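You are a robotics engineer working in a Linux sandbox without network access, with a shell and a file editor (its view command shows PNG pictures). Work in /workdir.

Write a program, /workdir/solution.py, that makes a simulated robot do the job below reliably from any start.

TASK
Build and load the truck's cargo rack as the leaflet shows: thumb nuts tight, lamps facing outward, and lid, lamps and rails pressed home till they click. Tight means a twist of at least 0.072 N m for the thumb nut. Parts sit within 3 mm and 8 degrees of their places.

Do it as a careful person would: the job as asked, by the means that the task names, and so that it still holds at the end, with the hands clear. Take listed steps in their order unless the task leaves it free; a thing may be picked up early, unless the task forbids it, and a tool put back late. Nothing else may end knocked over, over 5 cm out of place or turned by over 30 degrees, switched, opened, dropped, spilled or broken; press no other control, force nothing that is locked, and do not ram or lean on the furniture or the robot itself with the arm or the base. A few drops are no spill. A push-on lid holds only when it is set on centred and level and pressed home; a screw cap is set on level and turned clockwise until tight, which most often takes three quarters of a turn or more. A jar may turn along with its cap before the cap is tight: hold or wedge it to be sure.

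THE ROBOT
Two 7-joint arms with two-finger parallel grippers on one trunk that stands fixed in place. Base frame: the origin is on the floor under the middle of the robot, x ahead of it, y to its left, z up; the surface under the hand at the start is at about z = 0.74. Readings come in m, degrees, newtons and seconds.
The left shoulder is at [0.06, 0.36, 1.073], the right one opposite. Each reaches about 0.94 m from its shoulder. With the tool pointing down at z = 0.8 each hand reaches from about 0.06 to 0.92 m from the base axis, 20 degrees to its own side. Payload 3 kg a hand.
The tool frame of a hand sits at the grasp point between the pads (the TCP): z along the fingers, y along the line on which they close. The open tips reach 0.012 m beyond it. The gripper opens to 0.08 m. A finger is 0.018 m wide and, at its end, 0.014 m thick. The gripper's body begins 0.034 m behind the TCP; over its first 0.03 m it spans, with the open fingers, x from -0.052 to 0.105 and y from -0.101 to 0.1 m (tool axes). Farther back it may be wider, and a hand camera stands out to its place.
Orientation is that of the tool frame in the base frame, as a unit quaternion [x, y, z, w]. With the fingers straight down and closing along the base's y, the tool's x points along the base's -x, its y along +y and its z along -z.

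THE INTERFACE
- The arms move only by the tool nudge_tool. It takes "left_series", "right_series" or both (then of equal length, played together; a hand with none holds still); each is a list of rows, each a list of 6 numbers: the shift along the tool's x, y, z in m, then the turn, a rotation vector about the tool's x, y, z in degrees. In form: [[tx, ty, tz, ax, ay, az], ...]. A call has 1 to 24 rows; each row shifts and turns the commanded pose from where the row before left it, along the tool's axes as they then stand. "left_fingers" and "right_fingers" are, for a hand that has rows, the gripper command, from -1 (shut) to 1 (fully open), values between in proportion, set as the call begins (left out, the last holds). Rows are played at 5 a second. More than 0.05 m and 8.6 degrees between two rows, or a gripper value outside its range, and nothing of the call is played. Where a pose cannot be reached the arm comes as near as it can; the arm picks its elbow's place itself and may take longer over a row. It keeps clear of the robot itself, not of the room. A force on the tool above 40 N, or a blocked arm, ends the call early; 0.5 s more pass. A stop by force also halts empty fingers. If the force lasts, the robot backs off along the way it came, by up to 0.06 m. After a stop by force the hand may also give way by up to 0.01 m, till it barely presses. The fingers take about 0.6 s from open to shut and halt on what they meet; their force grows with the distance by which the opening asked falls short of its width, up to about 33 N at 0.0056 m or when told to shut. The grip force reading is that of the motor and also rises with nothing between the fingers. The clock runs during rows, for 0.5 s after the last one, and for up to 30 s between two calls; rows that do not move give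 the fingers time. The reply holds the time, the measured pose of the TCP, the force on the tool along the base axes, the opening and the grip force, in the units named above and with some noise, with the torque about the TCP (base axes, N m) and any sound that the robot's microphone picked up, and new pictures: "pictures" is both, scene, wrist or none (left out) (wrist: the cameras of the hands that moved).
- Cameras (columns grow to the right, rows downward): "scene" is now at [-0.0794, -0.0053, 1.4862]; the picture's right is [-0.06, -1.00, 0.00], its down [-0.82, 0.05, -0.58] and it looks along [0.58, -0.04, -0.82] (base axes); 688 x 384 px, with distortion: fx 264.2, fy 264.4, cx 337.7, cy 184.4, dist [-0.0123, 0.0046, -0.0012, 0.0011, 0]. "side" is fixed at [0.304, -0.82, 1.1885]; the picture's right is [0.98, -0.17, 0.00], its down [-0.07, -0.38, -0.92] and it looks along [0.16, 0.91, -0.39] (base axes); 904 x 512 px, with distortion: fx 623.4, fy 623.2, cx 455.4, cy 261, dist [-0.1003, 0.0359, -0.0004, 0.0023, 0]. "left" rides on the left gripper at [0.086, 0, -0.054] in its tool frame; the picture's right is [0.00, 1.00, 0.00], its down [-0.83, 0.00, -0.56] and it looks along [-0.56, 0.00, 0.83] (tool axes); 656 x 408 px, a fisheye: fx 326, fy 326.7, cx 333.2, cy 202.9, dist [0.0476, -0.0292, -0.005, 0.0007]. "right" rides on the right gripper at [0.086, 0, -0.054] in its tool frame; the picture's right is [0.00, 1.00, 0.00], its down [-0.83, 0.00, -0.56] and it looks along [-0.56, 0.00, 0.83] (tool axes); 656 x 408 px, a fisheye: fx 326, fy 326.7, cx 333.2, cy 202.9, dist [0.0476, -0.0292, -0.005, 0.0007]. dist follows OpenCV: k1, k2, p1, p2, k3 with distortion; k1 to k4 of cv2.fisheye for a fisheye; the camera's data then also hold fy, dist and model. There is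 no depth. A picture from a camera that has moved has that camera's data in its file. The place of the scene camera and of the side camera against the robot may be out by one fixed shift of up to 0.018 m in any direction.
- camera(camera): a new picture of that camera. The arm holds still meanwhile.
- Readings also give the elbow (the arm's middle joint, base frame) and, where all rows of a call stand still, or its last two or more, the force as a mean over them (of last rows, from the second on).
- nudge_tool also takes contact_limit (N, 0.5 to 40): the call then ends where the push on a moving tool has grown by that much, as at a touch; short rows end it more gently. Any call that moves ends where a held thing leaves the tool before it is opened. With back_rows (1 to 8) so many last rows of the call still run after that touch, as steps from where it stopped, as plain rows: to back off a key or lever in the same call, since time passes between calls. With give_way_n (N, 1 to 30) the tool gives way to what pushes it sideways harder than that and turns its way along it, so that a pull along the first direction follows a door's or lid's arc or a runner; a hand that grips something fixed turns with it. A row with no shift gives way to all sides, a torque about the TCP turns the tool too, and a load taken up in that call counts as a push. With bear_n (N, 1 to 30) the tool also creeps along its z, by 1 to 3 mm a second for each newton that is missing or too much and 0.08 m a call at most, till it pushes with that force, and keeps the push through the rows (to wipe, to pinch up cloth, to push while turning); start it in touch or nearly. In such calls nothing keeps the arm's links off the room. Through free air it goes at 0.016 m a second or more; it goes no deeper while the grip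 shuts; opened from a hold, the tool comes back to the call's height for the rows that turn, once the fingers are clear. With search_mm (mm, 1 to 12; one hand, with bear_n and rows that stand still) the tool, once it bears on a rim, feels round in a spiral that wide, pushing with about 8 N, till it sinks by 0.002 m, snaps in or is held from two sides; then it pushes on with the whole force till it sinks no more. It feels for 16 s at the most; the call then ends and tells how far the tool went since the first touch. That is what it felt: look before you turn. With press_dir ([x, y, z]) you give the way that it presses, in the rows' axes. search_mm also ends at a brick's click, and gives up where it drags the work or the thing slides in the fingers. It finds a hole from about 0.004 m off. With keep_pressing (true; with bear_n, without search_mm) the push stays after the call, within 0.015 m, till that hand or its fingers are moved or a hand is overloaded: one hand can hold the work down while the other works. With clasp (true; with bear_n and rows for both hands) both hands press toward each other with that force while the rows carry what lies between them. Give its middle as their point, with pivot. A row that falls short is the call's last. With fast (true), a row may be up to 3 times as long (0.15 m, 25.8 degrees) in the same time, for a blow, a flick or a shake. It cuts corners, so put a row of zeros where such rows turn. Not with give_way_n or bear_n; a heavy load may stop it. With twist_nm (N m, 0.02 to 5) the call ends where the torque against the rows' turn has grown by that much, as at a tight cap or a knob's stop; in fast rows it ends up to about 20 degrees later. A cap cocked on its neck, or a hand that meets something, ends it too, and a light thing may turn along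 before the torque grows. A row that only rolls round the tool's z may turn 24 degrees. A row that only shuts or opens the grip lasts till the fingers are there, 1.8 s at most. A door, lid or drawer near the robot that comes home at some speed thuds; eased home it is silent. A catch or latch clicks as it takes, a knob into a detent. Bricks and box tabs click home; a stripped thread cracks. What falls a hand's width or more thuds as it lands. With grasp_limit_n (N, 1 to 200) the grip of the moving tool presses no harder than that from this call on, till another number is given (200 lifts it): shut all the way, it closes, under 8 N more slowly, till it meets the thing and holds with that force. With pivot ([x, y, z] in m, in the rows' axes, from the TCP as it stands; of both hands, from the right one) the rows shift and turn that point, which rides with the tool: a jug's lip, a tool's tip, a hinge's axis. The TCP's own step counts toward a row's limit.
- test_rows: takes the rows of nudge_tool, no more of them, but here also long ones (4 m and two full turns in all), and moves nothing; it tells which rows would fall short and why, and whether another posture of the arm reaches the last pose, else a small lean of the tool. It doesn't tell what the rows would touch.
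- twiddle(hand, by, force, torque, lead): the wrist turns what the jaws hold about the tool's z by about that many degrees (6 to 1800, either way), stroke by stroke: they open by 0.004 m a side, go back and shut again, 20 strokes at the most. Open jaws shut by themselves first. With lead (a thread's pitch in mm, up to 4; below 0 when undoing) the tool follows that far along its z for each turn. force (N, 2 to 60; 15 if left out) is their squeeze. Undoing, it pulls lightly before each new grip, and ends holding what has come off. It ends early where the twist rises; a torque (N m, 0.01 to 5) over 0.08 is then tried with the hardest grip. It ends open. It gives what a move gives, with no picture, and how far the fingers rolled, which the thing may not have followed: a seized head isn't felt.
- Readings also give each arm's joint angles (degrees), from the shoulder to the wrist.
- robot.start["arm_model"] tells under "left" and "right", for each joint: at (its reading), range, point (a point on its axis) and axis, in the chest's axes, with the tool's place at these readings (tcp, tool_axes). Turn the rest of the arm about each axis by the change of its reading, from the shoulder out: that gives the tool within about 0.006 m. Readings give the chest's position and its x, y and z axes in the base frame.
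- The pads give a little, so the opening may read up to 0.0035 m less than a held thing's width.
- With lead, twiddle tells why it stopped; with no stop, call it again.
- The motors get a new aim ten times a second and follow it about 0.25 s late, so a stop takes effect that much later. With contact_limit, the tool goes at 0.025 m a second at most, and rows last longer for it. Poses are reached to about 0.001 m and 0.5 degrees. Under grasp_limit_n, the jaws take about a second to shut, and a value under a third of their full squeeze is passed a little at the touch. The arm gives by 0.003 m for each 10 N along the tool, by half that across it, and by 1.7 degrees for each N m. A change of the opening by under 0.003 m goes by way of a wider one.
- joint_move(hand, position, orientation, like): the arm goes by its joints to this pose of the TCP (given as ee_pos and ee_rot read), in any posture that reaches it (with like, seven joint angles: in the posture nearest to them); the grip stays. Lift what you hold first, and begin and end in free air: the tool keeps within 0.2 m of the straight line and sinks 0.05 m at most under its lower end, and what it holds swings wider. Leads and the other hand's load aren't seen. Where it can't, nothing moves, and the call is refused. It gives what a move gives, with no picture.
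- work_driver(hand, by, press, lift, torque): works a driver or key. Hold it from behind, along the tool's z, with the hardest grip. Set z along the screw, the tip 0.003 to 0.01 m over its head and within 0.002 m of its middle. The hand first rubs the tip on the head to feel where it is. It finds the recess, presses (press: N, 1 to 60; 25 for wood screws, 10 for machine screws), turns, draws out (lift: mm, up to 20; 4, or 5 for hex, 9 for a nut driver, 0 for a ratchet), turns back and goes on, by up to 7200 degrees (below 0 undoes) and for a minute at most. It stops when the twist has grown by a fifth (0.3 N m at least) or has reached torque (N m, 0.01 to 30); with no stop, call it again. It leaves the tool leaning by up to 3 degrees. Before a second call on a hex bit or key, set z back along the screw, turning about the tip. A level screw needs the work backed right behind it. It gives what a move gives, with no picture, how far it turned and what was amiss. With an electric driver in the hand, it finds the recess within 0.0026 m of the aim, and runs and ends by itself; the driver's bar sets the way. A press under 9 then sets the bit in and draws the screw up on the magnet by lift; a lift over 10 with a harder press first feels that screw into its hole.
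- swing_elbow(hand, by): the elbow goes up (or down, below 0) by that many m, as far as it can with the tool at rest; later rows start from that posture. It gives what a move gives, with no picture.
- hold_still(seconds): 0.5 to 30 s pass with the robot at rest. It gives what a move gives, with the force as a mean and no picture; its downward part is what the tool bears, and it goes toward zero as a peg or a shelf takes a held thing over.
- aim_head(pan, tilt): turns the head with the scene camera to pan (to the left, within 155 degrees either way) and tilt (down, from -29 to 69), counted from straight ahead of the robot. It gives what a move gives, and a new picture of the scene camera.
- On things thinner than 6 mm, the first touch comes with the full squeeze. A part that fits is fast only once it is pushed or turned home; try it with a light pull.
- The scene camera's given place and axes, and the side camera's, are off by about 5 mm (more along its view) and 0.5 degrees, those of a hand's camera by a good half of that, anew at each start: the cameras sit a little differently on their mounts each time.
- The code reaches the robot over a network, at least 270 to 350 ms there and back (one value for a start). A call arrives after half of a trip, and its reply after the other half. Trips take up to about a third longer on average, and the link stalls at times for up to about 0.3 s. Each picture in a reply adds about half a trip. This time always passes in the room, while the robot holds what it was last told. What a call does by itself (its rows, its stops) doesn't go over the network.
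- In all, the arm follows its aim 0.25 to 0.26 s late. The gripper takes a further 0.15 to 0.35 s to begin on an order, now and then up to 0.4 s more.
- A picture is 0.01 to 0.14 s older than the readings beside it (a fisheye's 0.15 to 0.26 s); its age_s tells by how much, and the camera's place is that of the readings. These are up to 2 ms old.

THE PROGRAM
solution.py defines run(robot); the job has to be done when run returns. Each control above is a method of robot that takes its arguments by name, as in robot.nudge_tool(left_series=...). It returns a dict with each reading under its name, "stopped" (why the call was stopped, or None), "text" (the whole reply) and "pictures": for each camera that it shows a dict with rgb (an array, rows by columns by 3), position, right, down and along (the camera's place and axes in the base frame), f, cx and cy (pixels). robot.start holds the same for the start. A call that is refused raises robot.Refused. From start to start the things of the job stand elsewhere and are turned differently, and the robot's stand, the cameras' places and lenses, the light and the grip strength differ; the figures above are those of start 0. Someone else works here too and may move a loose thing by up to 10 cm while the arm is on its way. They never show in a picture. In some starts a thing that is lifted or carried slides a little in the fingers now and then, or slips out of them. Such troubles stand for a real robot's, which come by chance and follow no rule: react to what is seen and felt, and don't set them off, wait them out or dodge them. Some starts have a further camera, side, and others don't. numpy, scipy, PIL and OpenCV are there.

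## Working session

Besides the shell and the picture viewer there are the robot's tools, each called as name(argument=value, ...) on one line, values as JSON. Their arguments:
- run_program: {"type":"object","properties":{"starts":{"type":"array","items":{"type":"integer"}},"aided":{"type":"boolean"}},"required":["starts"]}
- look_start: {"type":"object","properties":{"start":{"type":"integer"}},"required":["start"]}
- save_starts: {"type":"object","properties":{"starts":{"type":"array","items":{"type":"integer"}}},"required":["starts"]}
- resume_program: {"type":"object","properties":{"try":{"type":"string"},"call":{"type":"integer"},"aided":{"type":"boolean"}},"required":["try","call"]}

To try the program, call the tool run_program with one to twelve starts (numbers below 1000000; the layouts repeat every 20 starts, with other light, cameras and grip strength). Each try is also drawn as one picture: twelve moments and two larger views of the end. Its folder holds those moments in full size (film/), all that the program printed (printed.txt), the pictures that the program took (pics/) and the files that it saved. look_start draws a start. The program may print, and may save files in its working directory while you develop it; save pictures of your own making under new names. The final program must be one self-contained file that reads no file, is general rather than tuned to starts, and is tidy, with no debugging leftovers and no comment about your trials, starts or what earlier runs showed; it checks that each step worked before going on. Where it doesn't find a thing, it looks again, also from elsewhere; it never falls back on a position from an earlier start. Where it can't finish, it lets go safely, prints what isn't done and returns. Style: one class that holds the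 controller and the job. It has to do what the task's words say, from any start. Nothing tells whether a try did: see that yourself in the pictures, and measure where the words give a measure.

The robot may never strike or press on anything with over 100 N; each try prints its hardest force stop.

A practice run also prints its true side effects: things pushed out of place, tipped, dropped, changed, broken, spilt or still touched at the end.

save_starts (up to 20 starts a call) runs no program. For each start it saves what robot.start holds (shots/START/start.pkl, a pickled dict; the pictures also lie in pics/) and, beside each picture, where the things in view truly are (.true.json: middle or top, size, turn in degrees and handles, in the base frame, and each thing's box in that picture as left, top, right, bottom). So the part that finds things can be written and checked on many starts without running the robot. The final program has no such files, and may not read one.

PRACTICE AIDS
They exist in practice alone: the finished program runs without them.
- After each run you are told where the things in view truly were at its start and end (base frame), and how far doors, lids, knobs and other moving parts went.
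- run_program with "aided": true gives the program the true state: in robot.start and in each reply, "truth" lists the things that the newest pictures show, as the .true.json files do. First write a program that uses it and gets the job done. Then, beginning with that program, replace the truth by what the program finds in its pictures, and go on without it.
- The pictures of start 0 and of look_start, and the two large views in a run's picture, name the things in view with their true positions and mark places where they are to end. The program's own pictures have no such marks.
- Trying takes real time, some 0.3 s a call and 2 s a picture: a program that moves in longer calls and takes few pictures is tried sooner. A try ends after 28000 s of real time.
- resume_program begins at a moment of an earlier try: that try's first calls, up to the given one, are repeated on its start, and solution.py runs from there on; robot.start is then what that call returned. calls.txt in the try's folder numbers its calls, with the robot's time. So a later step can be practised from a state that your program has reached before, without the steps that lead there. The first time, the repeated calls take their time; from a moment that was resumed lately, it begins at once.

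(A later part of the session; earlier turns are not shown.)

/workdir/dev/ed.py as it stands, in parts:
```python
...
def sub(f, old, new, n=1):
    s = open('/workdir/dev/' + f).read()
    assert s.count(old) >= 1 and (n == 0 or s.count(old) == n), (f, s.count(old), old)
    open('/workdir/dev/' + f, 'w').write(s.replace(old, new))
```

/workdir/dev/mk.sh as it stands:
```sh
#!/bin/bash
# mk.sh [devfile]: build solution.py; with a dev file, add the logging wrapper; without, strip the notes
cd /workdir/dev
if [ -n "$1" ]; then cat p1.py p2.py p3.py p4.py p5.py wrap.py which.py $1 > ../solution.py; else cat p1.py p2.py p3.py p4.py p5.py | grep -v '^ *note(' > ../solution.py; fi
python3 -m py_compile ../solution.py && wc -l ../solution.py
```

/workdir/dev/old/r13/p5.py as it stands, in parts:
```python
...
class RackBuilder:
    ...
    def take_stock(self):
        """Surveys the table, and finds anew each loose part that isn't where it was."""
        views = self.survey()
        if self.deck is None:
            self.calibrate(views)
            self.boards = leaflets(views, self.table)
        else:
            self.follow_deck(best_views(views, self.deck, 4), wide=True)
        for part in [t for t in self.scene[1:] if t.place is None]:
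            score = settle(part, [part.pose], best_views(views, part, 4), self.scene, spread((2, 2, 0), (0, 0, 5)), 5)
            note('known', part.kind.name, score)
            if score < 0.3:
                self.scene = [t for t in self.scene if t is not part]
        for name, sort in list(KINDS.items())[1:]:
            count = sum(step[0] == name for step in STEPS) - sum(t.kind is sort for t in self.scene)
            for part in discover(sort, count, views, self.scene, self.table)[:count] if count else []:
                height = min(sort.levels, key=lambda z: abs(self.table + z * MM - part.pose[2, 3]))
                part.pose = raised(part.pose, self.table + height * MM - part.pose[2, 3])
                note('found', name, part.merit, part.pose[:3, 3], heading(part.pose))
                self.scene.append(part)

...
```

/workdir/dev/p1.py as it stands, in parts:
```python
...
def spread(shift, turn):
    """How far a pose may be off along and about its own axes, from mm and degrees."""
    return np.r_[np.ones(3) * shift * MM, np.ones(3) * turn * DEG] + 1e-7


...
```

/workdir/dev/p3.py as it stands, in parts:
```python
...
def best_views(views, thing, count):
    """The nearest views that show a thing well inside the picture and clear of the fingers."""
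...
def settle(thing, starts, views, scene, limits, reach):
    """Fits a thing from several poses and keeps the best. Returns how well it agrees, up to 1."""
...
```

```bash
cd /workdir/dev; sed -n 1,400p p5.py
```

```text
# ---------------------------------------------------------------- the job

TRAVEL = 0.125          # height of the TCP over the table on the way
GIVE = 0.37 * MM        # how far the arm yields to each newton
THREAD = 4.3 * MM       # how far a nut goes down its stud
LEAD = 0.8 * MM / 360   # for each degree
FIRM_TWIST = 0.14
FOLDED, STRETCHED = 0.232, 0.712    # how near to its shoulder a wrist can be, and how far
TRIES = 6


class Setback(Exception):
    """A step hasn't gone as it should."""


class RackBuilder:
    def __init__(self, robot):
        self.robot = robot
        self.reading = dict(robot.start)
        self.hands = [Bag(name=name, side=side, shoulder=np.array([0.06, 0.36 * side, 1.073]), parked=False,
                          pressed=False, camera=Bag(pose=MOUNT), wood=np.array([130, 110, 85], np.float32))
                      for name, side in (('left', 1), ('right', -1))]
        for hand in self.hands:
            hand.aim = self.tool(hand)
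        self.table = 0.74
        self.deck = None
        self.scene = []
        self.cells = TABLE + [0, 0, self.table]
        self.boards = np.zeros((0, 3))
        self.bare = self.area = np.zeros(TABLE.shape[:2], bool)
        self.mishaps = []
        self.lost_at = np.array([0.5, 0, 0.74])
        self.clicks = 0
        self.done = set()
        self.silent = []
        self.inspected = False

    # ------------------------------------------------------------ moving

    def tool(self, hand):
        pose = frame(self.reading[hand.name + '_ee_pos'])
        pose[:3, :3] = Rotation.from_quat(self.reading[hand.name + '_ee_rot']).as_matrix()
        return pose

    def width(self, hand):
        return self.reading[hand.name + '_gripper_width']

    def support(self, hand):
        return self.reading[hand.name + '_ft_force'][2]

    def order(self, control, **arguments):
        try:
            return getattr(self.robot, control)(**arguments)
        except self.robot.Refused as refusal:
            raise Setback('a move was refused: %s' % refusal)

    def mishap(self, hand, pose, what):
        """Remembers a pose in which something went wrong, so that the next plan differs."""
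        self.mishaps.append((hand, self.aloft(pose)))
        return Setback(what)

    def play(self, series, **options):
        """Plays the rows of one or both hands, and keeps track of the poses that they are told and of clicks."""
        reply = self.order('nudge_tool', **{hand.name + '_series': rows for hand, rows in series}, **options)
        self.reading.update(reply)
        heard = str(reply.get('heard', ''))
        self.clicks += heard.count('snap') - heard.count('pop')
        for hand, rows in series:
            hand.parked = False
            for row in rows:
                hand.aim = hand.aim @ twist(row * ROW_UNITS)
            miss = untwist(inv(hand.aim) @ self.tool(hand))
            hand.astray = norm(miss[:3]) > 0.008 or norm(miss[3:]) > 4 * DEG
            if reply['stopped']:
                hand.aim = self.tool(hand)
            elif 'bear_n' in options:
                hand.aim = raised(self.tool(hand), -GIVE * max(self.support(hand), 0))
            elif np.any(rows):
                hand.aim = hand.aim @ twist(miss * (1 if hand.astray or hand.pressed else 0.25))
            hand.pressed = 'bear_n' in options or hand.pressed and not np.any(rows)
        return reply

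    def nudge(self, hand, rows, opening=None, **options):
        if opening is not None:
            options[hand.name + '_fingers'] = float(np.clip(opening / 0.04 - 1, -1, 1))
        return self.play([(hand, rows)], **options)

    def move(self, hand, *goals, opening=None, look=False):
        """Goes through the goals in straight lines; with look, returns a view from the last one."""
        calls = [[]]
        for start, goal in zip([hand.aim, *goals], goals):
            rows = eased(hand, start, goal)
            if len(calls[-1]) + len(rows) > 22:
                calls.append([])
            calls[-1] += rows
        for rows in calls:
            last = look and rows is calls[-1]
            long = (norm(np.reshape(rows, (-1, 2, 3)), axis=2) > [0.048, 8.4]).any()
            reply = self.nudge(hand, rows + STILL * 2 * last, opening, fast=bool(long),
                               pictures='wrist' if last else 'none')
            if reply['stopped'] and self.width(hand) < 2 * MM:
                raise Setback(reply['stopped'])
            if reply['stopped'] or hand.astray:
                raise self.mishap(hand, goals[-1], reply['stopped'] or 'the hand fell short of its goal')
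        return view_of(reply, hand) if look else None

    def feel(self, hand, goal, limit):
        """Goes slowly to the goal; tells whether the hand met that force on the way."""
        count = int(np.clip(norm(goal[:3, 3] - hand.aim[:3, 3]) / 0.0025, 1, 23)) + 1
        rows = rows_of(between(hand, hand.aim, goal, np.linspace(0, 1, count + 1)))
        stopped = self.nudge(hand, rows, contact_limit=limit)['stopped']
        if hand.astray and not stopped:
            raise self.mishap(hand, goal, 'the hand fell short of its goal')
        return bool(stopped)

    def push(self, hand, force, way=0):
        """Sinks by about so much till it bears with that force, giving way to the sides."""
        for _ in range(3):
            reply = self.nudge(hand, STILL * min(10 + int(way / 0.003), 24), bear_n=force, give_way_n=1,
                               press_dir=(-hand.aim[2, :3]).tolist())
            if reply['stopped'] or self.support(hand) > 0.45 * force:
                return

    def relax(self, hand):
        """Takes the strain of a push out of the arm."""
        self.nudge(hand, STILL * 6, bear_n=1.5, give_way_n=1, press_dir=(-hand.aim[2, :3]).tolist())

    def aloft(self, tool):
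        return raised(tool, max(0, self.table + TRAVEL - tool[2, 3]))

    def route(self, hand, start, goal):
        """Poses that lead up from a start, clear of the leaflets and of the own shoulder, and down to a goal."""
        def room(stops):
            return min(min(clearance(pose, boxes, self.boards), stretch(hand, pose) - FOLDED)
                       for a, b in zip(stops, stops[1:]) for pose in between(hand, a, b, np.linspace(0.1, 0.9, 9)))

        loads = [apply(t.pose, t.model.corners) for t in self.scene if t.hand is hand]
        boxes = np.array([*hand_boxes(0, 0.08), *[(load.min(0), load.max(0)) for load in loads]])
        up, over = self.aloft(start), self.aloft(goal)
        ways = [[up, over]]
        ways += [[up, frame((x, 0, 0)) @ between(hand, up, over, [0.5])[0], over] for x in (0.06, 0.12)]
        ways += [[up, frame((x, 0, 0)) @ up, frame((x, 0, 0)) @ over, over] for x in (-0.06, -0.12)]
        stops = [start, *max(ways, key=room), goal]
        return [b for a, b in zip(stops, stops[1:]) if not np.allclose(a, b, atol=2e-3)] or [goal]

    def travel(self, hand, goal, **options):
        self.make_way(hand)
        return self.move(hand, *self.route(hand, hand.aim, goal), **options)

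    def make_way(self, hand):
        """Takes the other hand away, and brings this one's elbow back up if it has wandered."""
        self.park(self.hands[hand is self.hands[0]])
        tool = self.tool(hand)
        if tool[2, 3] > self.table + TRAVEL - 0.01 and swivel(hand, tool, self.reading[hand.name + '_elbow']) > 0.1:
            note('elbow', swivel(hand, tool, self.reading[hand.name + '_elbow']))
            self.reading.update(self.order('swing_elbow', hand=hand.name, by=0.3))
            hand.aim = self.tool(hand)
            note('elbow', swivel(hand, tool, self.reading[hand.name + '_elbow']), untwist(inv(tool) @ hand.aim) / spread(1, 1))

    def park(self, hand):
        """Takes a hand high up, where the other can pass under it."""
        if not hand.parked:
            place = [0.46, 0.45 * hand.side, 1.3]
            try:
                self.move(hand, *self.route(hand, hand.aim, frame(place) @ DOWN))
            except Setback:
                self.reading.update(self.order('joint_move', hand=hand.name, position=place, orientation=[0, 1, 0, 0],
                                               like=[-13, -25, 0, 110, 0, 95, -13]))
                hand.aim = self.tool(hand)
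            hand.parked = True

    # ------------------------------------------------------------ planning

    def loose(self):
        return [thing for thing in self.scene if thing.kind.holds and thing.step is None]

    def obstacles(self, but=None):
        return np.concatenate([self.boards] + [surface(t) for t in self.scene if t is not but and not t.hand])

    def effort(self, hand, tool, boxes, points):
        """What speaks against a pose of a hand; infinite where it won't do."""
        room, lean = tool_yaw(hand, tool)[1], 180 - tilt(tool)
        near, far = sorted(stretch(hand, pose) for pose in (tool, self.aloft(tool)))
        if room < 12 + lean / 2 or near < FOLDED or far > STRETCHED or lowest(tool, boxes) < self.table:
            return np.inf
        strain = 100 * max(0, FOLDED + 0.05 - near, far - STRETCHED + 0.05) + ((164 - room) / 120) ** 2
        failed = sum(np.exp(-norm(untwist(inv(pose) @ self.aloft(tool)) / spread(15, 20)) ** 2)
                     for other, pose in self.mishaps if other is hand)
        return (crowding(clearance(tool, boxes, points)) + strain + CLASH / 2 * failed
                + hand.parked * 0.25 + np.interp(-tool[1, 3] * hand.side, (0, 0.18, 0.38), (0, 1, 13)))

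    def pickups(self, part, options):
        """The ways in which a hand can pick a part up in one of these grips, easiest first."""
        points, ways = self.obstacles(but=part), []
        for grip, hand in product(options, self.hands):
            effort = self.effort(hand, part.pose @ grip.onset, hand_boxes(grip.width, grip.opening), points)
            if effort < np.inf:
                ways.append(Bag(part=part, hand=hand, grip=grip, helper=None, effort=grip.cost + effort))
        return sorted(ways, key=lambda way: way.effort)

    def relays(self, part, pickups):
        """The ways in which one hand picks a fallen part up and the other takes it over by its top."""
        ways = []
        upright = new_thing(part.kind, frame((0, 0, self.table)))
        for grip, hand in product(grips(upright, self.table, [0]), self.hands):
            best = Bag(effort=CLASH)
            for helper in pickups if np.allclose(grip.onset, grip.pose) else []:
                effort, relative = helper.effort + grip.cost, inv(helper.grip.pose) @ grip.pose
                if effort >= best.effort:
                    break
                offer = None if helper.hand is hand or tilt(relative) < 60 else meeting(helper.hand, relative)
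                gap = 0 if offer is None else hands_apart(relative, helper.grip, grip)
                if gap > 2.5 * MM:
                    effort += 2 * crowding(gap) + sum(self.effort(*pose, PALM, self.boards) for pose in
                                                      ((helper.hand, offer), (hand, offer @ relative)))
                    if effort < best.effort:
                        best = Bag(part=part, hand=hand, grip=grip, helper=helper, offer=offer, effort=effort)
            if best.effort < CLASH:
                ways.append(best)
        return ways

    def plan(self, part, ways, goals):
        """The best of the ways to take a part, with the best of the goals, which come with a cost of their own."""
        points = self.obstacles(but=part)
        poses, costs = np.reshape([pose for pose, _ in goals], (-1, 4, 4)), np.array([cost for _, cost in goals])
        best = Bag(part=part, cost=np.inf, effort=np.inf)
        for way in sorted(ways, key=lambda way: way.effort):
            tools, boxes = poses @ way.grip.pose, hand_boxes(way.grip.width, way.grip.width + 4 * MM)
            totals = way.effort + costs + np.arccos(np.clip(-tools[:, 2, 2], -1, 1)) ** 2 * 10
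            for k in np.flatnonzero((totals < best.cost) & (lowest(tools, boxes) > self.table)):
                effort = self.effort(way.hand, tools[k], boxes, points) if totals[k] < best.cost else np.inf
                if totals[k] + effort < best.cost:
                    best = Bag(**{**vars(way), 'effort': way.effort + effort}, goal=poses[k], cost=totals[k] + effort)
        return best

    def plan_mounting(self, part, place):
        """The best way to bring a part straight to a place on the deck. Of fallen parts, only those that click
        go straight there; the others are stood up and looked at first."""
        fallen, ways = tilt(part.pose) > 25, []
        if part.steady and (part.kind.click or not fallen):
            ways = self.pickups(part, grips(part, self.table, range(-30, 61 if fallen else 31, 15)))
            ways += self.relays(part, self.pickups(part, pinches(part, self.table))) if fallen else []
        return self.plan(part, ways, [(self.deck.pose @ place @ frame(yaw=turn), 0)
                                      for turn in range(0, 360, part.kind.period or 30)])

    def plan_aside(self, part):
        """The best way to bring a part to an open spot on the table, as far toward upright as the hands can."""
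        free = np.pad(self.bare[1:-1, 1:-1], 1)
        free[cells_of(self.obstacles(but=part))] = False
        room = np.minimum(ndimage.distance_transform_edt(free) * CELL, 0.1)
        appeal = room + self.area - norm(TABLE[..., :2] - [0.48, 0], axis=-1) ** 2 / 3
        spots = zip(*np.nonzero(self.area & (appeal == ndimage.maximum_filter(appeal, 25))))
        spots = sorted(spots, key=lambda spot: appeal[spot])[-6:]
        rests = part.kind.rests[0 not in part.kind.levels:] + [resting(part.model, part.pose)] * (not part.steady)
        goals = []
        for rest, spot, yaw in product(rests, spots, range(0, 360, 45)):
            goal = frame(TABLE[spot] + [0, 0, self.table], yaw) @ rest
            gap = room[cells_of(apply(goal, part.model.corners))].min()
            goals += [(raised(goal, fall * MM), tilt(rest) / 2 + 2 * fall - 150 * gap + 15)
                      for fall in (0, 4, 8) if gap > 0.012]
        ways = self.pickups(part, pinches(part, self.table))
        if part.steady and tilt(part.pose) > 25 and 0 in part.kind.levels:
            ways += self.relays(part, ways)
        return self.plan(part, ways, goals)

    def rehearse(self, way):
        """Asks the robot whether the hands can get to the part, to each other and on to the goal."""
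        first = way.helper or way
        self.make_way(first.hand)
        legs = [(first.hand, way.part.pose @ first.grip.onset)]
        if way.helper:
            legs += [(first.hand, way.offer), (way.hand, way.offer @ inv(first.grip.pose) @ way.grip.pose)]
        stops = {hand.name: [hand.aim] for hand in self.hands}
        for hand, tool in legs + [(way.hand, way.goal @ way.grip.pose)]:
            own = stops[hand.name]
            own += self.route(hand, own[-1], tool)
            rows = [row for a, b in zip(own, own[1:]) for row in rows_of(between(hand, a, b, (0, 0.5, 1)))]
            if 'fall short' in self.order('test_rows', **{hand.name + '_series': rows})['text']:
                self.mishap(hand, tool, 'out of reach')
                return False
        return True

    def sweep(self, point, opening):
        """The hand that can turn best over a point, and the longest run of headings that are free to it."""
        boxes, points = hand_boxes(opening, opening), self.obstacles()
        points = points[norm(points[:, :2] - point[:2], axis=1) > 12 * MM]
        options = []
        for hand in self.hands:
            yaws = easy_yaw(hand, point) + np.arange(-132, 133, 12)
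            costs = np.array([self.effort(hand, frame(point, yaw) @ DOWN, boxes, points) for yaw in yaws])
            runs, count = ndimage.label(costs < 12)
            options += [(costs[runs == k].min() - (runs == k).sum() / 2, hand, yaws[runs == k])
                        for k in range(1, count + 1)]
        return min(options, key=lambda option: option[0], default=(0, None, []))[1:]

    # ------------------------------------------------------------ looking

    def survey(self):
        """Pictures of the whole table from both hands, taken from above the leaflets."""
        views = []
        for x, y in ((0.52, 0.115), (0.68, 0.115), (0.36, 0.115), (0.36, -0.115), (0.52, -0.115), (0.68, -0.115)):
            ways = [(hand, hand.aim, frame((x, y + 0.215 * hand.side, 1.04)) @ DOWN @ frame(pitch=15 if x < 0.6 else 10))
                    for hand in self.hands]
            count = max(len(eased(*way)) for way in ways) + 2
            reply = self.play([(way[0], eased(*way, count) + STILL * 2) for way in ways], fast=True, pictures='wrist',
                              left_fingers=1, right_fingers=1)
            views += [view_of(reply, hand) for hand in self.hands]
        return views

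    def look_round(self, point):
        """Close pictures of a place from three sides."""
        point = np.r_[max(point[0], 0.24), point[1], self.table + TRAVEL]
        hand, yaws = self.sweep(point, 0.08)
        return [self.travel(hand, frame(point, yaw) @ DOWN, opening=0.08, look=True)
                for yaw in (np.linspace(yaws[0], yaws[-1], 7)[[1, 3, 5]] if hand else [])]

    def standing(self, sort, tries, views, scene):
        """Things of a kind that stand upright as they are laid out, best first."""
        return discover(sort, tries, views, scene, self.cells + [0, 0, sort.levels[0]], sort.rests[0],
                        spread((5, 5, 1), (0, 0, 15)))

    def find_deck(self, views):
        """The lines on the deck repeat, so fits from all round compete unless the first is very good."""
        for deck in self.standing(PLATFORM, 4, views, [])[:1]:
            for size in (1, 0.6):
                starts = [deck.pose @ frame((x * size * MM, y * size * MM, 0), yaw * size + half) for x, y, yaw, half
                          in product((-8, 0, 8), (-9, 0, 9), (-4, 0, 4), (0, 180)) if not (half and x)]
                if deck.score < 0.6:
                    deck.score = settle(deck, starts, best_views(views, deck, 4), [], spread((5, 5, 1), (0, 0, 5)), 8)
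            if deck.score > 0.3:
                return deck
        raise Setback('the deck is not in sight')

    def calibrate(self, views):
        """Finds how each camera sits on its hand, from the pads and the deck, and the table's height."""
        pairs = []
        for hand in self.hands:
            own = [view for view in views if view.hand is hand]
            mean = Bag(**{**vars(own[0]), 'image': np.mean([view.image for view in own], 0)})
            pairs.append((mean, mean.fingers[0]))
            results = []
            for shift in np.mgrid[-3:4:6, -5:6:5, -6:7:6].reshape(3, -1).T:
                hand.camera.pose = MOUNT @ frame(shift * MM)
                share = fit(pairs[-1:], [(hand.camera, spread(4, 0))], [], (12, 8, 5, 3, 2))
                results.append((share, hand.camera.pose))
            hand.camera.pose = max(results, key=lambda result: result[0])[1]
        self.deck = self.find_deck(views)
        fit(pairs * 3 + [(view, self.deck) for view in views],
            [(self.deck, spread((10, 10, 3), (0, 0, 5)))] + [(hand.camera, spread(4, 0.4)) for hand in self.hands],
            [], (8, 6, 4, 3, 2, 2))
        self.table = self.deck.pose[2, 3]
        self.scene = [self.deck]

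    def take_stock(self):
        """Finds the deck, the leaflets and the parts as they are laid out."""
        views = self.survey()
        self.calibrate(views)
        self.cells, self.bare, self.boards = table_top(views, self.table)
        for sort in KINDS.values():
            count = sum(step[0] is sort for step in STEPS)
            for part in [t for t in self.standing(sort, count + 5, views, self.scene) if t.score > 0.32][:count]:
                level = min(self.table + sort.levels, key=lambda z: abs(z - part.pose[2, 3]))
                part.pose = raised(part.pose, level - part.pose[2, 3])
                note('found', sort.name, part.score, part.pose[:3, 3], heading(part.pose))
                self.scene.append(part)
        self.find_holders(views)
        self.area = among(self.scene)
        self.find_missing(views)

    def find_holders(self, views):
        """The holders of the ladders and the rails lie under these; that of the lamps shows by itself."""
        for name in ('sand ladder', 'rail'):
            pair = [part.pose for part in self.loose() if part.kind.name == name]
            if len(pair) == 2 and norm((pair[0] - pair[1])[:3, 3]) < 0.07:
                self.scene.append(new_thing(HOLDERS[name], frame((*sum(pair)[:2, 3] / 2, self.table), heading(pair[0]))))
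        self.scene += [t for t in self.standing(HOLDERS['lamp'], 3, views, self.scene)[:1] if t.score > 0.35]

    def take_stock_again(self):
        """Looks over the table anew, and searches for each loose part that isn't where it was."""
        views = self.survey()
        try:
            self.follow_deck(best_views(views, self.deck, 4))
        except Setback:
            pose = self.find_deck(views).pose
            pose = pose @ frame(yaw=180 * (pose[:3, 0] @ self.deck.pose[:3, 0] < 0))
            self.deck.pose = raised(pose, self.table - pose[2, 3])
            self.follow_deck(best_views(views, self.deck, 4))
        self.bare = table_top(views, self.table)[1]
        for part in self.loose():
            score = settle(part, [pose], best_views(views, part, 4), self.scene, spread((2, 2, 0), (0, 0, 5)), 5)
            note('known', part.kind.name, score)
            if score < 0.3 or part.doubtful:
                self.forget(part)
        self.find_missing(views)

    def find_missing(self, views):
        for sort in KINDS.values():
            for _ in range(sum(step[0] is sort for step in STEPS) - sum(t.kind is sort for t in self.scene)):
```

```bash
cd /workdir/dev; sed -n 401,800p p5.py
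```

```text
                self.search(sort, views)

    def forget(self, part):
        self.scene = [t for t in self.scene if t is not part]
        self.done.discard(part.step)

    def vacant(self, sort):
        """The first step for that kind that has no part yet."""
        return min(k for k, step in enumerate(STEPS) if step[0] is sort and all(t.step != k for t in self.scene))

    def ground(self):
        cells = self.cells.copy()
        cells[ndimage.binary_erosion(over_deck(self.deck, cells), iterations=2), 2] += TOP * MM
        return cells

    def credible(self, parts):
        """Those of the parts that don't reach into the table or the deck, best first."""
        return best_first(part for part in parts if sunk(part.model, part.pose, self.ground()) < 4.5 * MM)

    def guesses(self, sort, views, tries):
        """Where and how a missing part may rest, on the table, on the deck or in its place; best first."""
        limits = spread(5, (8, 8, 12 * bool(sort.period)))
        found = [part for rest in sort.rests
                 for part in discover(sort, tries, views, self.scene, self.ground(), rest, limits)]
        goal = self.deck.pose @ STEPS[self.vacant(sort)][1]
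        part = new_thing(sort, goal)
        part.score = settle(part, [goal, raised(goal, 5 * MM)], best_views(views, part, 4), self.scene,
                            spread((1, 1, 3), 2), 6)
        return self.credible(found + [part])

    def examine(self, sort, point):
        """Works out from close by whether a missing part is about there and how it lies, and enters it."""
        views = self.look_round(point)
        found = [part for part in self.guesses(sort, views, 3) if norm(middle_of(part)[:2] - point[:2]) < 0.08]
        if views and not (found and found[0].score > 0.5):
            found = self.credible(found + [tumbled(sort, point, views, self.scene, self.ground())])
        note('examine', sort.name, point, *[np.r_[t.score, middle_of(t) * 1000, t.pose[2, :3]] for t in found[:3]])
        if not found or found[0].score < 0.27:
            return None
        part, step = found[0], self.vacant(sort)
        part.examined = True
        self.scene.append(part)
        if is_at(part, self.deck.pose @ STEPS[step][1]):
            self.mount(part, step, STEPS[step][1])
        else:
            part.steady = bed(part, self.table)
        return part

    def search(self, sort, views):
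        """Examines the places where a missing part seems to be, where a hand last lost a part, and the deck."""
        points = [middle_of(guess) for guess in self.guesses(sort, views, 4) if guess.score > 0.2]
        points = points[:1] + [self.lost_at, self.deck.pose[:3, 3]] + points[1:4]
        for k, point in enumerate(points):
            if all(norm((point - other)[:2]) > 0.04 for other in points[:k]) and self.examine(sort, point):
                return

    def follow_deck(self, views):
        """The deck stands loose: measures where it is now, and moves what is on it along."""
        before, load = self.deck.pose, [t for t in self.scene if t.step is not None]
        rack = new_thing(PLATFORM, before)
        rack.model = join(DECK, *[placed(part.model, part.place) for part in load])

        def fitted(start, slack, reaches):
            rack.pose = start
            return fit([(view, rack) for view in views], [(rack, slack * spread((2, 2, 0.1), (0.02, 0.02, 1)))],
                       [t for t in self.scene[1:] if t.step is None], reaches), rack.pose

        results = [fitted(before, 1, reaches) for reaches in ((3, 3, 2, 2), (8, 5, 3, 2, 2))]
        if views and max(share for share, _ in results) < 0.42:
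            pivot = views[0].tool[:3, 3] if len(views) == 1 else before[:3, 3]
            results += [fitted(frame(pivot + shift, yaw) @ frame(-pivot) @ before, 3, (14, 10, 6, 3, 2))
                        for shift in np.array([(0, 0, 0), (7, 0, 0), (-7, 0, 0), (0, 7, 0), (0, -7, 0)]) * MM
                        for yaw in range(-16, 17, 4)]
        share, pose = max(results, key=lambda result: result[0])
        note('deck', share, untwist(inv(before) @ pose) / spread(1, 1))
        if share < 0.33:
            raise Setback('the deck is not where it was')
        self.deck.pose = pose
        for part in load:
            part.pose = pose @ part.place

    def sight(self, part, view):
        """Measures where a loose part lies from close by."""
        before, turn = part.pose, bool(part.kind.period)
        limits = spread((3, 3, 0), (0, 0, 8 * turn)) if tilt(before) < 1 else spread(0.7, 0.5)
        score = settle(part, [before], [view], self.scene, limits, 8)
        if score < 0.45 and not part.examined:
            starts = [before @ frame((x * MM, y * MM, 0), yaw * turn)
                      for x, y, yaw in np.mgrid[-5:6:5, -5:6:5, -12:13:12].reshape(3, -1).T]
            score = settle(part, [part.pose] + starts, [view], self.scene, limits, 8)
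        note('look', score, untwist(inv(before) @ part.pose) / spread(1, 1))
        if score < (0.22 if part.examined else 0.33):
            raise Setback('the %s is not where it was' % part.kind.name)

    def sight_held(self, part, view, wide):
        """Measures how a part sits between the pads: as it was gripped, slid down or, with wide, slid along."""
        before, turn = part.gripped, bool(part.kind.period)
        score = settle(part, [before], [view], self.scene, spread((0.5, 0.5, 0.3), (0.4, 0.4, 0.6 * turn)), 4)
        firm, down = part.pose, -view.tool[2, :3]
        shifts = [down * z for z in (2, 4, 6, 8, 10)]
        if wide:
            shifts += [down * z + [x, 0, 0] for x in (-9, -6, -3, 3, 6, 9) for z in (0, 4)]
        slid = settle(part, [frame(shift * MM) @ before for shift in shifts], [view], self.scene,
                      spread((0.6, 0.6, 2), (1, 1, turn)), 5)
        moved = middle_of(part) - apply(before, part.model.middle)
        note('held', score, untwist(firm @ inv(before)) / spread(1, 1), slid, moved / MM)
        if slid < score + 0.07 or (moved @ down < 2 * MM and not wide):
            part.pose = firm

    def agreement(self, part, views):
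        """How well the pictures show a mounted part in its place."""
        pose = part.pose
        score = settle(part, [pose], views, self.scene, spread((0.5, 0.5, 2), (0.2, 0.2, 2)), 6)
        note('check', score, untwist(inv(pose) @ part.pose) / spread(1, 1), part.kind.name)
        part.pose = pose
        return score

    def verify(self, part, views):
        """Makes sure that a part sits in its place, from more sides where the first pictures leave doubt."""
        if self.agreement(part, views) < 0.25:
            views = self.look_round(middle_of(part))
            self.follow_deck(views)
            if self.agreement(part, views) < 0.15:
                self.forget(part)
                raise Setback('the %s is not in its place' % part.kind.name)

    # ------------------------------------------------------------ handling

    def shut_on(self, way, tool):
        """Feels its way to a pose round a part and shuts the fingers. Returns the part's pose in them."""
        part, hand, grip = way.part, way.hand, way.grip
        if self.feel(hand, tool, 3) and norm((self.tool(hand) - tool)[:3, 3]) > 3 * MM:
            raise self.mishap(hand, tool, 'the hand met something short of the %s' % part.kind.name)
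        self.nudge(hand, STILL * 2, 0)
        slip = inv(self.tool(hand)) @ tool
        note('grip', (self.width(hand) - grip.width) / MM, untwist(slip) / spread(1, 1))
        if abs(self.width(hand) + 0.7 * MM - grip.width) > (2.5 * MM if part.steady else 0.6 * grip.width):
            raise self.mishap(hand, tool, 'the fingers did not get the %s' % part.kind.name)
        return frame(slip[:3, 3] * [1, 0, 1]) @ inv(grip.pose)

    def carry(self, part, hand, pose, home):
        """Enters a part as held. Its home is where it is put back if something goes wrong."""
        part.hand, part.width, part.pose, part.gripped, part.home = hand, self.width(hand), pose, pose, home

    def pick(self, way):
        part, hand, grip = way.part, way.hand, way.grip
        part.doubtful = True
        tool = part.pose @ grip.onset
        self.sight(part, self.travel(hand, self.aloft(tool), opening=grip.opening, look=True))
        tool = part.pose @ grip.onset
        view = self.move(hand, raised(tool, max(self.table + 0.075 - tool[2, 3], 0.03)), look=True)
        if self.agreement(part, [view]) < 0.2 * part.steady:
            raise Setback('the %s has moved' % part.kind.name)
        pose = self.shut_on(way, tool)
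        if over_deck(self.deck, middle_of(part)) and self.feel(hand, raised(tool, 0.015), 2.5):
            raise self.mishap(hand, tool, 'the %s is caught on the deck' % part.kind.name)
        self.carry(part, hand, pose, tool @ inv(grip.pose))

    def back_off(self, hand):
        """Opens the fingers a little and draws them back along their length."""
        self.nudge(hand, STILL * 2, max(self.width(hand), hand.grip.opening))
        self.move(hand, hand.aim @ frame((0, 0, -0.07)))

    def hand_over(self, way):
        part, giver, taker = way.part, way.helper.hand, way.hand
        giver.grip, taker.grip = way.helper.grip, way.grip
        self.sight_held(part, self.move(giver, self.aloft(giver.aim), look=True), wide=False)
        self.travel(giver, way.offer)
        tool = self.tool(giver) @ part.pose @ way.grip.pose
        self.move(taker, *(tool @ frame((0, 0, -back)) for back in (0.12, 0.035)), opening=way.grip.opening)
        try:
            pose = self.shut_on(way, tool)
        except Setback:
            self.back_off(taker)
            raise
        self.carry(part, taker, pose, frame((*apply(part.home, part.model.middle)[:2], self.table), heading(part.home)))
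        self.back_off(giver)

    def take(self, way):
        note('PART', way.part.kind.name, way.hand.name, way.cost, way.part.pose[:3, 3], np.r_[tilt(way.part.pose), 180 - tilt(way.part.pose @ (way.helper or way).grip.pose), 180 - tilt(way.goal @ way.grip.pose)])
        note('way', 'relay' if way.helper else 'alone', 'steady' if way.part.steady else 'unsteady', 'to', way.goal[:3, 3], tilt(way.goal), 'w', (way.helper or way).grip.width / MM, (way.helper or way).grip.pose[:3, 3] / MM) if way.part.examined or not over_deck(self.deck, way.goal[:3, 3]) else 0
        self.pick(way.helper or way)
        if way.helper:
            self.hand_over(way)

    def let_go(self, part, pose, by):
        hand, part.hand, part.pose = part.hand, None, pose
        self.nudge(hand, STILL * 2, self.width(hand) + by)

    def set_down(self, part, goal):
        hand, tool = part.hand, goal @ inv(part.pose)
        self.travel(hand, raised(tool, 0.025))
        self.feel(hand, raised(tool, -0.003), 2.5)
        self.let_go(part, goal, 10 * MM)
        self.move(hand, self.aloft(hand.aim))

    def set_aside(self, way):
        part = way.part
        self.take(way)
        self.set_down(part, way.goal)
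        self.forget(part)
        self.lost_at = middle_of(part)
        if not self.examine(part.kind, self.lost_at):
            raise Setback('the %s is not where it was set down' % part.kind.name)

    def mount(self, part, step, place):
        part.pose, part.step, part.place, part.doubtful = self.deck.pose @ place, step, place, False

    def insert(self, part, place):
        """Brings a held part down into its place on the deck, and presses it in if it is to click."""
        hand, sort, clicks = part.hand, part.kind, self.clicks
        entry = sort.entry - 5 * MM * np.isclose(place[2, 3], 27 * MM)

        def seat(x=0, y=0):
            return self.deck.pose @ frame((x * MM, y * MM, 0)) @ place @ inv(part.pose)

        def height():
            note('at', untwist(inv(seat()) @ self.tool(hand)) / spread(1, 1), self.clicks - clicks)
            if abs(self.width(hand) - part.width) > 3 * MM:
                raise Setback('the %s has left the fingers' % sort.name)
            return self.tool(hand)[2, 3] - seat()[2, 3]

        view = self.travel(hand, raised(seat(), entry + 0.014), look=True)
        for attempt, shift in enumerate([(0, 0)] * 3 + [(1.5, 0), (-1.5, 0), (0, 1.5), (0, -1.5)]):
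            self.follow_deck([view])
            self.sight_held(part, view, wide=attempt == 2)
            self.move(hand, raised(seat(*shift), entry + 0.004))
            self.push(hand, 6, entry)
            for force in (16, 26):
                stuck = self.clicks <= clicks if sort.click else 5.5 * MM < height() < entry - 3 * MM
                if stuck:
                    self.push(hand, force)
            self.relax(hand)
            if height() < entry - 3 * MM or self.clicks > clicks:
                return
            view = self.move(hand, raised(seat(), entry + 0.014), look=True)
        raise self.mishap(hand, seat(), 'the %s does not go into its place' % sort.name)

    def choose(self, sort, place):
        """The way to bring a part of a kind to a place. One that has strayed or stands close to the places goes
        first. One that can't be brought as it lies is set aside first, or else its neighbour is."""
        def haste(way):
            places = [(self.deck.pose @ at)[:3, 3] for other, at in STEPS if other is sort]
            gap = norm(places - way.part.pose[:3, 3], axis=1).min()
            return min(way.cost, 2 * CLASH) + 200 * min(0.08, gap) - 3 * CLASH * way.part.examined

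        for _ in range(10):
            direct = min((self.plan_mounting(t, place) for t in self.loose() if t.kind is sort), key=haste, default=None)
            if not direct:
                raise Setback('no %s is in sight' % sort.name)
            ways = [direct]
            near = sorted(self.loose(), key=lambda t: norm(middle_of(t) - middle_of(direct.part)))
            for part in near[:4]:
                if ways[-1].effort > CLASH and norm(middle_of(part) - middle_of(direct.part)) < 0.11:
                    ways.append(self.plan_aside(part))
            way = ways[-1] if ways[-1].effort <= CLASH else min(ways[:2], key=lambda way: way.effort)
            if way.cost == np.inf:
                break
            if self.rehearse(way):
                if way is direct:
                    return way
                self.set_aside(way)
        raise Setback('no hand can take the %s as it lies' % sort.name)

    def fetch(self, step):
        """Brings a part of the right kind to the place of a step."""
        way = self.choose(*STEPS[step])
        part, place = way.part, inv(self.deck.pose) @ way.goal
        self.take(way)
        self.insert(part, place)
        self.let_go(part, way.goal, 4.7 * MM)
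        self.mount(part, step, place)
        view = self.move(way.hand, self.aloft(way.hand.aim), look=True)
        self.follow_deck([view])
        self.verify(part, [view])

    def screw(self, nut):
        """Turns a nut down its stud stroke by stroke, till it resists a measured twist in two grips."""
        width = nut.kind.holds[0].width
        seat = apply(nut.pose, [0, 0, 17.5 * MM])
        hand, yaws = self.sweep(seat, width + 7 * MM)
        if len(yaws) < 4:
            raise Setback('no hand has room to turn the nut')
        note('sweep', hand.name, yaws[0], yaws[-1])

        def grip_pose(yaw):
            return frame(seat + [0, 0, max(THREAD - nut.rolled * LEAD, 0)], yaw) @ DOWN

        firm = 0
        self.travel(hand, raised(grip_pose(yaws[-1]), 0.025), opening=width + 7 * MM)
        self.feel(hand, grip_pose(yaws[-1]), 4)
        while firm < 2:
            self.nudge(hand, STILL * 2, 0)
            if abs(self.width(hand) - width) > 3 * MM or nut.rolled > 3600:
                raise Setback('the nut does not tighten')
            step = 3 if firm else 20 if (nut.rolled + np.ptp(yaws)) * LEAD < THREAD else 7
            turn = min(np.ptp(yaws), 24 * step)
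            stopped = self.nudge(hand, roll(turn, step), twist_nm=0.1, bear_n=8)['stopped']
            tight = stopped and all(self.nudge(hand, roll(24, 2), twist_nm=FIRM_TWIST)['stopped'] for _ in range(2))
            yaw = tool_yaw(hand, hand.aim)[0]
            nut.rolled, firm = nut.rolled + yaws[-1] - yaw, firm + 1 if tight else 0
            self.nudge(hand, STILL * 2, width + 7 * MM)
            if firm < 2:
                self.nudge(hand, rows_of([hand.aim, grip_pose(yaw)]) + roll(yaw - yaws[-1], 23))
        note('screwed', nut.rolled)
        self.follow_deck([self.move(hand, self.aloft(hand.aim), look=True)])

    def press(self, part):
        """Presses on top of a mounted part with the shut fingers."""
        top = part.pose @ frame((0, 0, part.model.corners[:, 2].max() + 12 * MM))
        boxes, points = hand_boxes(0, 0), self.obstacles(but=part)
        hand, tool = min(((hand, top @ frame(yaw=yaw) @ DOWN) for hand in self.hands for yaw in range(0, 360, 45)),
                         key=lambda way: self.effort(*way, boxes, points))
        note('press', part.kind.name)
        self.travel(hand, raised(tool, 0.012), opening=0)
        self.push(hand, 25, 0.012)
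        self.relax(hand)
        self.follow_deck([self.move(hand, self.aloft(hand.aim), look=True)])

    def press_home(self):
        """Each part that clicks has to have been heard to; presses them, newest first, while a click is missing."""
        parts = sorted((t for t in self.scene if t.step is not None and t.kind.click), key=lambda t: -t.step)
        for part in parts[:1] + parts:
            if self.clicks < len(parts):
                self.press(part)
        if self.clicks < len(parts):
            self.silent.append(parts[0].kind.name)
        self.clicks = len(parts)

    def withdraw(self):
        """Sets down what a hand still holds where it came from, lets go, and lifts the hands clear."""
        for hand in self.hands:
            for part in [t for t in self.scene if t.hand is hand]:
                self.lost_at = hand.aim[:3, 3]
                if self.width(hand) > 2 * MM:
                    self.set_down(part, part.home)
                self.forget(part)
            if not hand.parked:
                self.nudge(hand, STILL * 2, self.width(hand) + 6 * MM)
                self.park(hand)

    # ------------------------------------------------------------ the leaflet

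    def carry_out(self, step):
        if all(t.step != step for t in self.scene):
            self.fetch(step)
        for part in self.scene:
            if part.step == step and part.kind.name == 'thumb nut':
                self.screw(part)
        self.press_home()
        self.done.add(step)

    def inspect(self):
        """Looks the finished rack over, but for the parts that others cover and hold."""
        views = self.look_round(self.deck.pose[:3, 3])
        self.follow_deck(views)
        for part in [t for t in self.scene if t.step is not None and t.kind.name not in ('sand ladder', 'cool box')]:
            self.verify(part, views)
        self.inspected = True

    def left_to_do(self):
        return [step for step in range(len(STEPS)) if step not in self.done]

    def advance(self):
        if self.left_to_do():
            self.carry_out(self.left_to_do()[0])
        else:
            self.inspect()

    def persist(self, action):
        """Does something; after a setback, takes the hands back, looks at the table anew and tries again."""
        for attempt in range(TRIES):
            try:
                if attempt:
                    self.withdraw()
                    if self.deck:
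                        self.take_stock_again()
                action()
                return True
            except Setback as setback:
                print('Setback: %s.' % setback)
                note('SETBACK', setback)
        return False

    def build(self):
        going = self.persist(self.take_stock)
        for _ in range(len(STEPS) + TRIES):
            going = going and self.persist(self.advance) and not self.inspected
        self.persist(self.withdraw)
        if self.silent:
            print('Pressed hard, but not heard to click: %s.' % ', '.join(self.silent))
        if self.left_to_do():
            print('Not done: %s.' % ', '.join(STEPS[step][0].name for step in self.left_to_do()))
        else:
            print('The rack is built and loaded%s.' % ('' if self.inspected else ', but has not passed the last look'))


def run(robot):
    RackBuilder(robot).build()
```

```bash
cd /workdir/dev; for f in wrap.py which.py x0.py x6.py sm.py ed.py ex1.py exl.py lg.py; do echo "--- $f"; cat $f; done
```

```text
--- wrap.py


# ======== dev wrapper
import pickle, time, traceback, os
LOG = []; LINES = []; JOB = [None]; T0 = time.time()
def fmt(a):
    if isinstance(a, (float, np.floating)): return '%.4g' % a
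    if isinstance(a, np.ndarray): return '[' + ' '.join('%.3g' % x if abs(x) > 0.095 or x == 0 else '%.2f' % x for x in a.ravel()) + ']'
    return str(a)
def note(*a):
    LINES.append('      ## ' + ' '.join(fmt(x) for x in a)); open('trace.txt', 'a').write(LINES[-1] + '\n')
def state():
    j = JOB[0]
    return dict(mounts={h.name: h.camera.pose for h in j.hands}, table=j.table,
                scene=[(t.kind.name, t.pose, t.hand.name if t.hand else None, t.place, t.step) for t in j.scene])
class Spy:
    def __init__(s, robot): s.r = robot; s.start = robot.start; s.Refused = robot.Refused; s.n = 0; s.f = open('log.pkl', 'wb')
    def __getattr__(s, name):
        def call(**kw):
            st = state(); s.n += 1
            o = getattr(s.r, name)(**kw)
            hs = [h for h in ('left', 'right') if h + '_series' in kw or kw.get('hand') == h]; h = hs[0] if hs else 'left'
            known = set(s.start) | {'stopped', 'left_mean force', 'right_mean force'}
            extra = [l.replace('the force on the tool changed by as much as was asked; the commanded pose now lies on the row\'s line, as far along as the tool got', 'CONTACT') for l in o['text'].split('\n') if l.split(':')[0] not in known and 'joints allow' not in l]
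            opt = {k: (len(v) if 'series' in k else np.round(v, 2).tolist() if not isinstance(v, (str, bool)) else v) for k, v in kw.items() if v is not False and not (k == 'pictures' and v == 'none')}
            line = '%d t%.0f/%.0f %s %s' % (s.n, o.get('time', 0), time.time() - T0, name[:5], ' '.join('%s=%s' % (k.replace('_series', '').replace('left_', '').replace('right_', '')[:7], v) for k, v in opt.items()))
            if h + '_ee_pos' in o:
                line += ' -> %s F%s M%s w%.1f q3,7=%s' % (np.round(np.array(o[h + '_ee_pos']) * 1000, 1).tolist(), o.get(h + '_mean force', o[h + '_ft_force']), o[h + '_moment'], o[h + '_gripper_width'] * 1000, [round(o[h + '_joint angles'][k]) for k in (2, 6)])
            open('trace.txt', 'a').write(line.replace(', ', ',') + (' | ' + ' | '.join(extra) if extra else '') + '\n')
            pics = {c: {**p, 'rgb': cv2.imencode('.png', p['rgb'])[1]} for c, p in o['pictures'].items()}
            pickle.dump((s.n, name, kw, {**o, 'pictures': pics}, st), s.f); s.f.flush()
            return o
        return call
def run(robot):
    spy = Spy(robot); job = JOB[0] = RackBuilder(spy)
    try:
        DEV(job, robot)
    except Exception:
        print(traceback.format_exc()[-700:])
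    pickle.dump((spy.n + 1, 'end', {}, {'pictures': {}}, state()), spy.f); spy.f.close()
--- which.py
def WHICH(robot):
    T = {0: (0.6218, 0.6374), 1: (0.6686, 0.4539), 2: (0.5021, 0.4587), 3: (0.5247, 0.4838), 4: (0.5999, 0.5411), 5: (0.4812, 0.652), 6: (0.6142, 0.5371), 7: (0.5973, 0.6482), 8: (0.5936, 0.5829), 9: (0.482, 0.4765), 10: (0.4961, 0.6318), 11: (0.5716, 0.4386), 12: (0.5514, 0.5325), 13: (0.6477, 0.5582), 14: (0.4813, 0.4671), 15: (0.6219, 0.5444), 16: (0.5461, 0.5283), 17: (0.6388, 0.4744), 18: (0.6081, 0.5462), 19: (0.478, 0.5588)}
    return min(T, key=lambda s: abs(T[s][0] - robot.start["left_ee_pos"][0]) + abs(T[s][1] - robot.start["right_ee_pos"][0]))
--- x0.py
def DEV(job, robot):
    job.build()
--- x6.py
SALT = 0
def DEV(job, robot):
    """practice harness: lets every third part fall once on its way"""
    k = WHICH(robot); rng = np.random.default_rng(k + 100 * SALT)
    todo = set(DROPS(k)); insert = job.insert
    def dropping(part, place):
        step = job.left_to_do()[0]
        if step not in todo: return insert(part, place)
        todo.discard(step); hand = part.hand
        goal = raised(job.deck.pose @ place @ inv(part.pose), part.kind.entry + 0.014)
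        up, over = job.aloft(hand.aim), job.aloft(goal); f = rng.uniform(*SPAN)
        a = between(hand, up, over, [np.clip(f, 0, 1)])[0]
        if f < 0: a = raised(a, f * 0.3 * (up[2, 3] - hand.aim[2, 3]) / 0.3)
        if f > 1: a = raised(a, (1 - f) * (over[2, 3] - goal[2, 3]) * 3)
        job.move(hand, *([a] if f < 0 else [up, a] if f <= 1 else [up, over, a]))
        b = between(hand, a, over if f >= 0 else up, [min(1, 0.1 / (norm((over - a)[:3, 3]) + 1e-3))])[0]
        note('DROP', part.kind.name, f, a[:3, 3])
        job.nudge(hand, rows_of(between(hand, a, b, np.linspace(0, 1, 5))), job.width(hand) + 2 * MM, fast=True)
        job.nudge(hand, STILL * 2, 0)
        raise Setback('dropped on purpose')
    job.insert = dropping
    if not SCREW: job.screw = lambda nut: None
    job.persist(job.take_stock)
    for step in range(len(STEPS)):
        if not job.persist(job.advance):
            note('GIVEUP', STEPS[step][0].name); job.persist(job.withdraw); job.done.add(step)
            if all(t.step != step for t in job.scene):
                ghost = new_thing(STEPS[step][0], np.eye(4)); job.mount(ghost, step, frame((0, 0, -0.2))); job.scene.append(ghost); job.clicks += ghost.kind.click
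    job.persist(job.withdraw)
def DROPS(k): return [s for s in range(16) if (s + k) % 3 == 0]
SPAN = (-0.3, 1.15)
SCREW = False
--- sm.py
"""one line per part from trace.txt;  sm.py [-q] RUN...   (-q: only lines with something unusual)"""
import sys,re,glob
def nums(s): return [float(x) for x in re.findall(r'-?\d+\.?\d*(?:e-?\d+)?',s)]
def v(a,idx): return ','.join('%.1f'%a[i] for i in idx)
Q='-q' in sys.argv
for f in [f for run in sys.argv[1:] if run[0]!='-' for f in sorted(glob.glob('/workdir/runs/%s/trace.txt'%run))]:
    out=['== '+f.split('/')[-2]]; n=0; sb=0; fin=[]
    for l in open(f):
        l=l.strip()
        if not l.startswith('##'):
            n=int(l.split()[0])
            for w in ('thud','pop','crack'):
                if 'heard' in l and w in l.split('heard')[1]: out[-1]+=' '+w.upper()
            continue
        k,*r=l[3:].split(' ',1); r=r[0] if r else ''; a=nums(r)
        if k=='PART':
            m=re.match(r'(.*) (left|right) (\S+)',r); out.append('%3d %-6s %s c%.0f'%(n+1,m[1].split()[-1][:6] if 'can' not in m[1] else m[1][:5],m[2][0],float(m[3]))+(' TILT%.0f'%a[-3] if a[-3]>1 else '')+(' lean%.0f>%.0f'%(a[-2],a[-1]) if abs(a[-2])+abs(a[-1])>1 else ''))
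        elif k=='look': out[-1]+=' L%.2f'%a[0]+('(%s)'%v(a,(1,2,6)) if max(abs(a[1]),abs(a[2]),abs(a[6])/3)>2 else '')
        elif k=='grip': out[-1]+=' G%.1f'%a[0]+('(%s)'%v(a,(1,2,3)) if max(map(abs,a[1:4]))>2 else '')
        elif k=='deck': out[-1]+=' D%.2f'%a[0]+('(%s)'%v(a,(1,2,6)) if max(abs(a[1]),abs(a[2]),abs(a[6])*2)>2 else '')
        elif k=='held': out[-1]+=' H%.2f'%a[0]+(' SLID%.2f(%s)'%(a[7],v(a,(8,9,10))) if a[7]>a[0]+0.05 else '')
        elif k=='at':
            s=' @%s%s'%(v(a,(0,1,2)),'*'*int(a[6]))
            if not out[-1].endswith(s): out[-1]+=s
        elif k=='check':
            if ' C0' in out[-1][-30:] or ' C-' in out[-1][-30:] or fin or out[-1].count(' D')>=3 and 'rail' in out[-1] and ' C' in out[-1]: fin.append('%s %.2f'%(r.split(']')[1].split()[-1][:4],a[0]))
            else: out[-1]+=' C%.2f'%a[0]+('(%s)'%v(a,(1,2,3,6)) if max(abs(a[1]),abs(a[2]),abs(a[3]),abs(a[6])/2)>2 else '')
        elif k=='screwed': out[-1]+=' S'+r
        elif k=='SETBACK':
            out[-1]+=' !!%d %s'%(n,r[:60]); sb+=1
            if sb>50: break
        elif k in('known','found','sweep'): pass
        elif k in('guess','examine'): out.append('      %d %s %s'%(n,k.upper(),r))
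        else: out[-1]+=' %s:%s'%(k.upper(),r[:100])
    if Q: out=[o for i,o in enumerate(out) if i==0 or re.search('!!|SLID|POP|THUD|CRACK|GUESS|EXAMINE|TILT|PRESS| c[2-9]\\d|[LHCD]0\\.[012]',o) or o.count(' H')>1]
    print('\n'.join(out)+('\n   final: '+', '.join(fin) if fin else ''))
--- ed.py
"""tiny edit helper: sub(file, old, new)"""
def sub(f, old, new, n=1):
    s = open('/workdir/dev/' + f).read()
    assert s.count(old) >= 1 and (n == 0 or s.count(old) == n), (f, s.count(old), old)
    open('/workdir/dev/' + f, 'w').write(s.replace(old, new))
--- ex1.py
from exl import *
ims=[]
for n in sys.argv[1:]:
    job,sort,c=case(n); t=time.time(); p=job.examine(sort,c['point'])
    print(n,sort.name,c['truth'] and (c['truth']['centre'],c['truth']['foot_top_z']),p and '%.2f %s %s %s'%(p.score,middle_of(p)*1000,p.pose[2,:3],p.steady),'%.0fs'%(time.time()-t))
    ims+=[overlay(v,[p] if p else [],centre=middle_of(p) if p else c['point'],half=max(0.035,sort.model.radius*1.3),size=270,scene=job.scene) for v in c['views']]
save(os.environ.get('OUT','../v/x.png'),sheet(ims,6))
--- exl.py
from fk import *
def case(name):
    c=pickle.load(open(name if name[0]=='/' else '/tmp/ex_%s.pkl'%name,'rb'))
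    job=RackBuilder.__new__(RackBuilder); job.scene=[]; job.done=set()
    for k,p,pl,st in c['scene']:
        t=new_thing(ALL[k],p); t.place=pl; t.step=st; job.scene.append(t)
    job.scene+=[new_thing(HOLDERS[k],p) for k,p in c['holders']]
    job.deck=job.scene[0]; job.table=job.deck.pose[2,3]; job.cells=c['cells']; job.look_round=lambda p:c['views']
    return job,KINDS[c['kind']],c
--- lg.py
"""read dev logs back into views and scenes"""
from dv import *
from rd import readlog
def tl(o,h):
    p=frame(o[h+'_ee_pos']); p[:3,:3]=Rotation.from_quat(o[h+'_ee_rot']).as_matrix(); return p
class Log:
    def __init__(s,run):
        s.L=readlog(glob.glob('/workdir/runs/%s/log.pkl'%run)[0]); s.by={l[0]:l for l in s.L}
        s.H={h:mkhand(h) for h in('left','right')}
        for h in s.H: s.H[h].camera.pose=s.L[-1][4]['mounts'][h]
    def view(s,n,h=None):
        o=s.by[n][3]; h=h or list(o['pictures'])[0]
        p=o['pictures'][h]; p={**p,'rgb':cv2.imdecode(p['rgb'],1)}
        v=view_of({**o,'pictures':{h:p}},s.H[h]); v.rgb=p['rgb']; v.o=o; v.n=n; return v
    def scene(s,n):
        n=min(k for k in s.by if k>=n)
        K=ALL
        return [Bag(kind=K[k],model=K[k].model,pose=p,hand=s.H.get(h),place=(pl+[None])[0],step=(pl+[None,None])[1],examined=False,score=0) for k,p,h,*pl in s.by[n][4]['scene']]
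    def pics(s): return [l[0] for l in s.L if l[3]['pictures']]
```

```bash
cd /workdir/dev; python3 - <<'E'
from ed import sub
sub('p5.py',"score = settle(part, [pose], best_views(views, part, 4), self.scene, spread((2, 2, 0), (0, 0, 5)), 5)","score = settle(part, [part.pose], best_views(views, part, 4), self.scene, spread((2, 2, 0), (0, 0, 5)), 5)")
E
mkdir -p old/r18; cp p?.py old/r18/; ./mk.sh x0.py
```

```text
1777 ../solution.py
```

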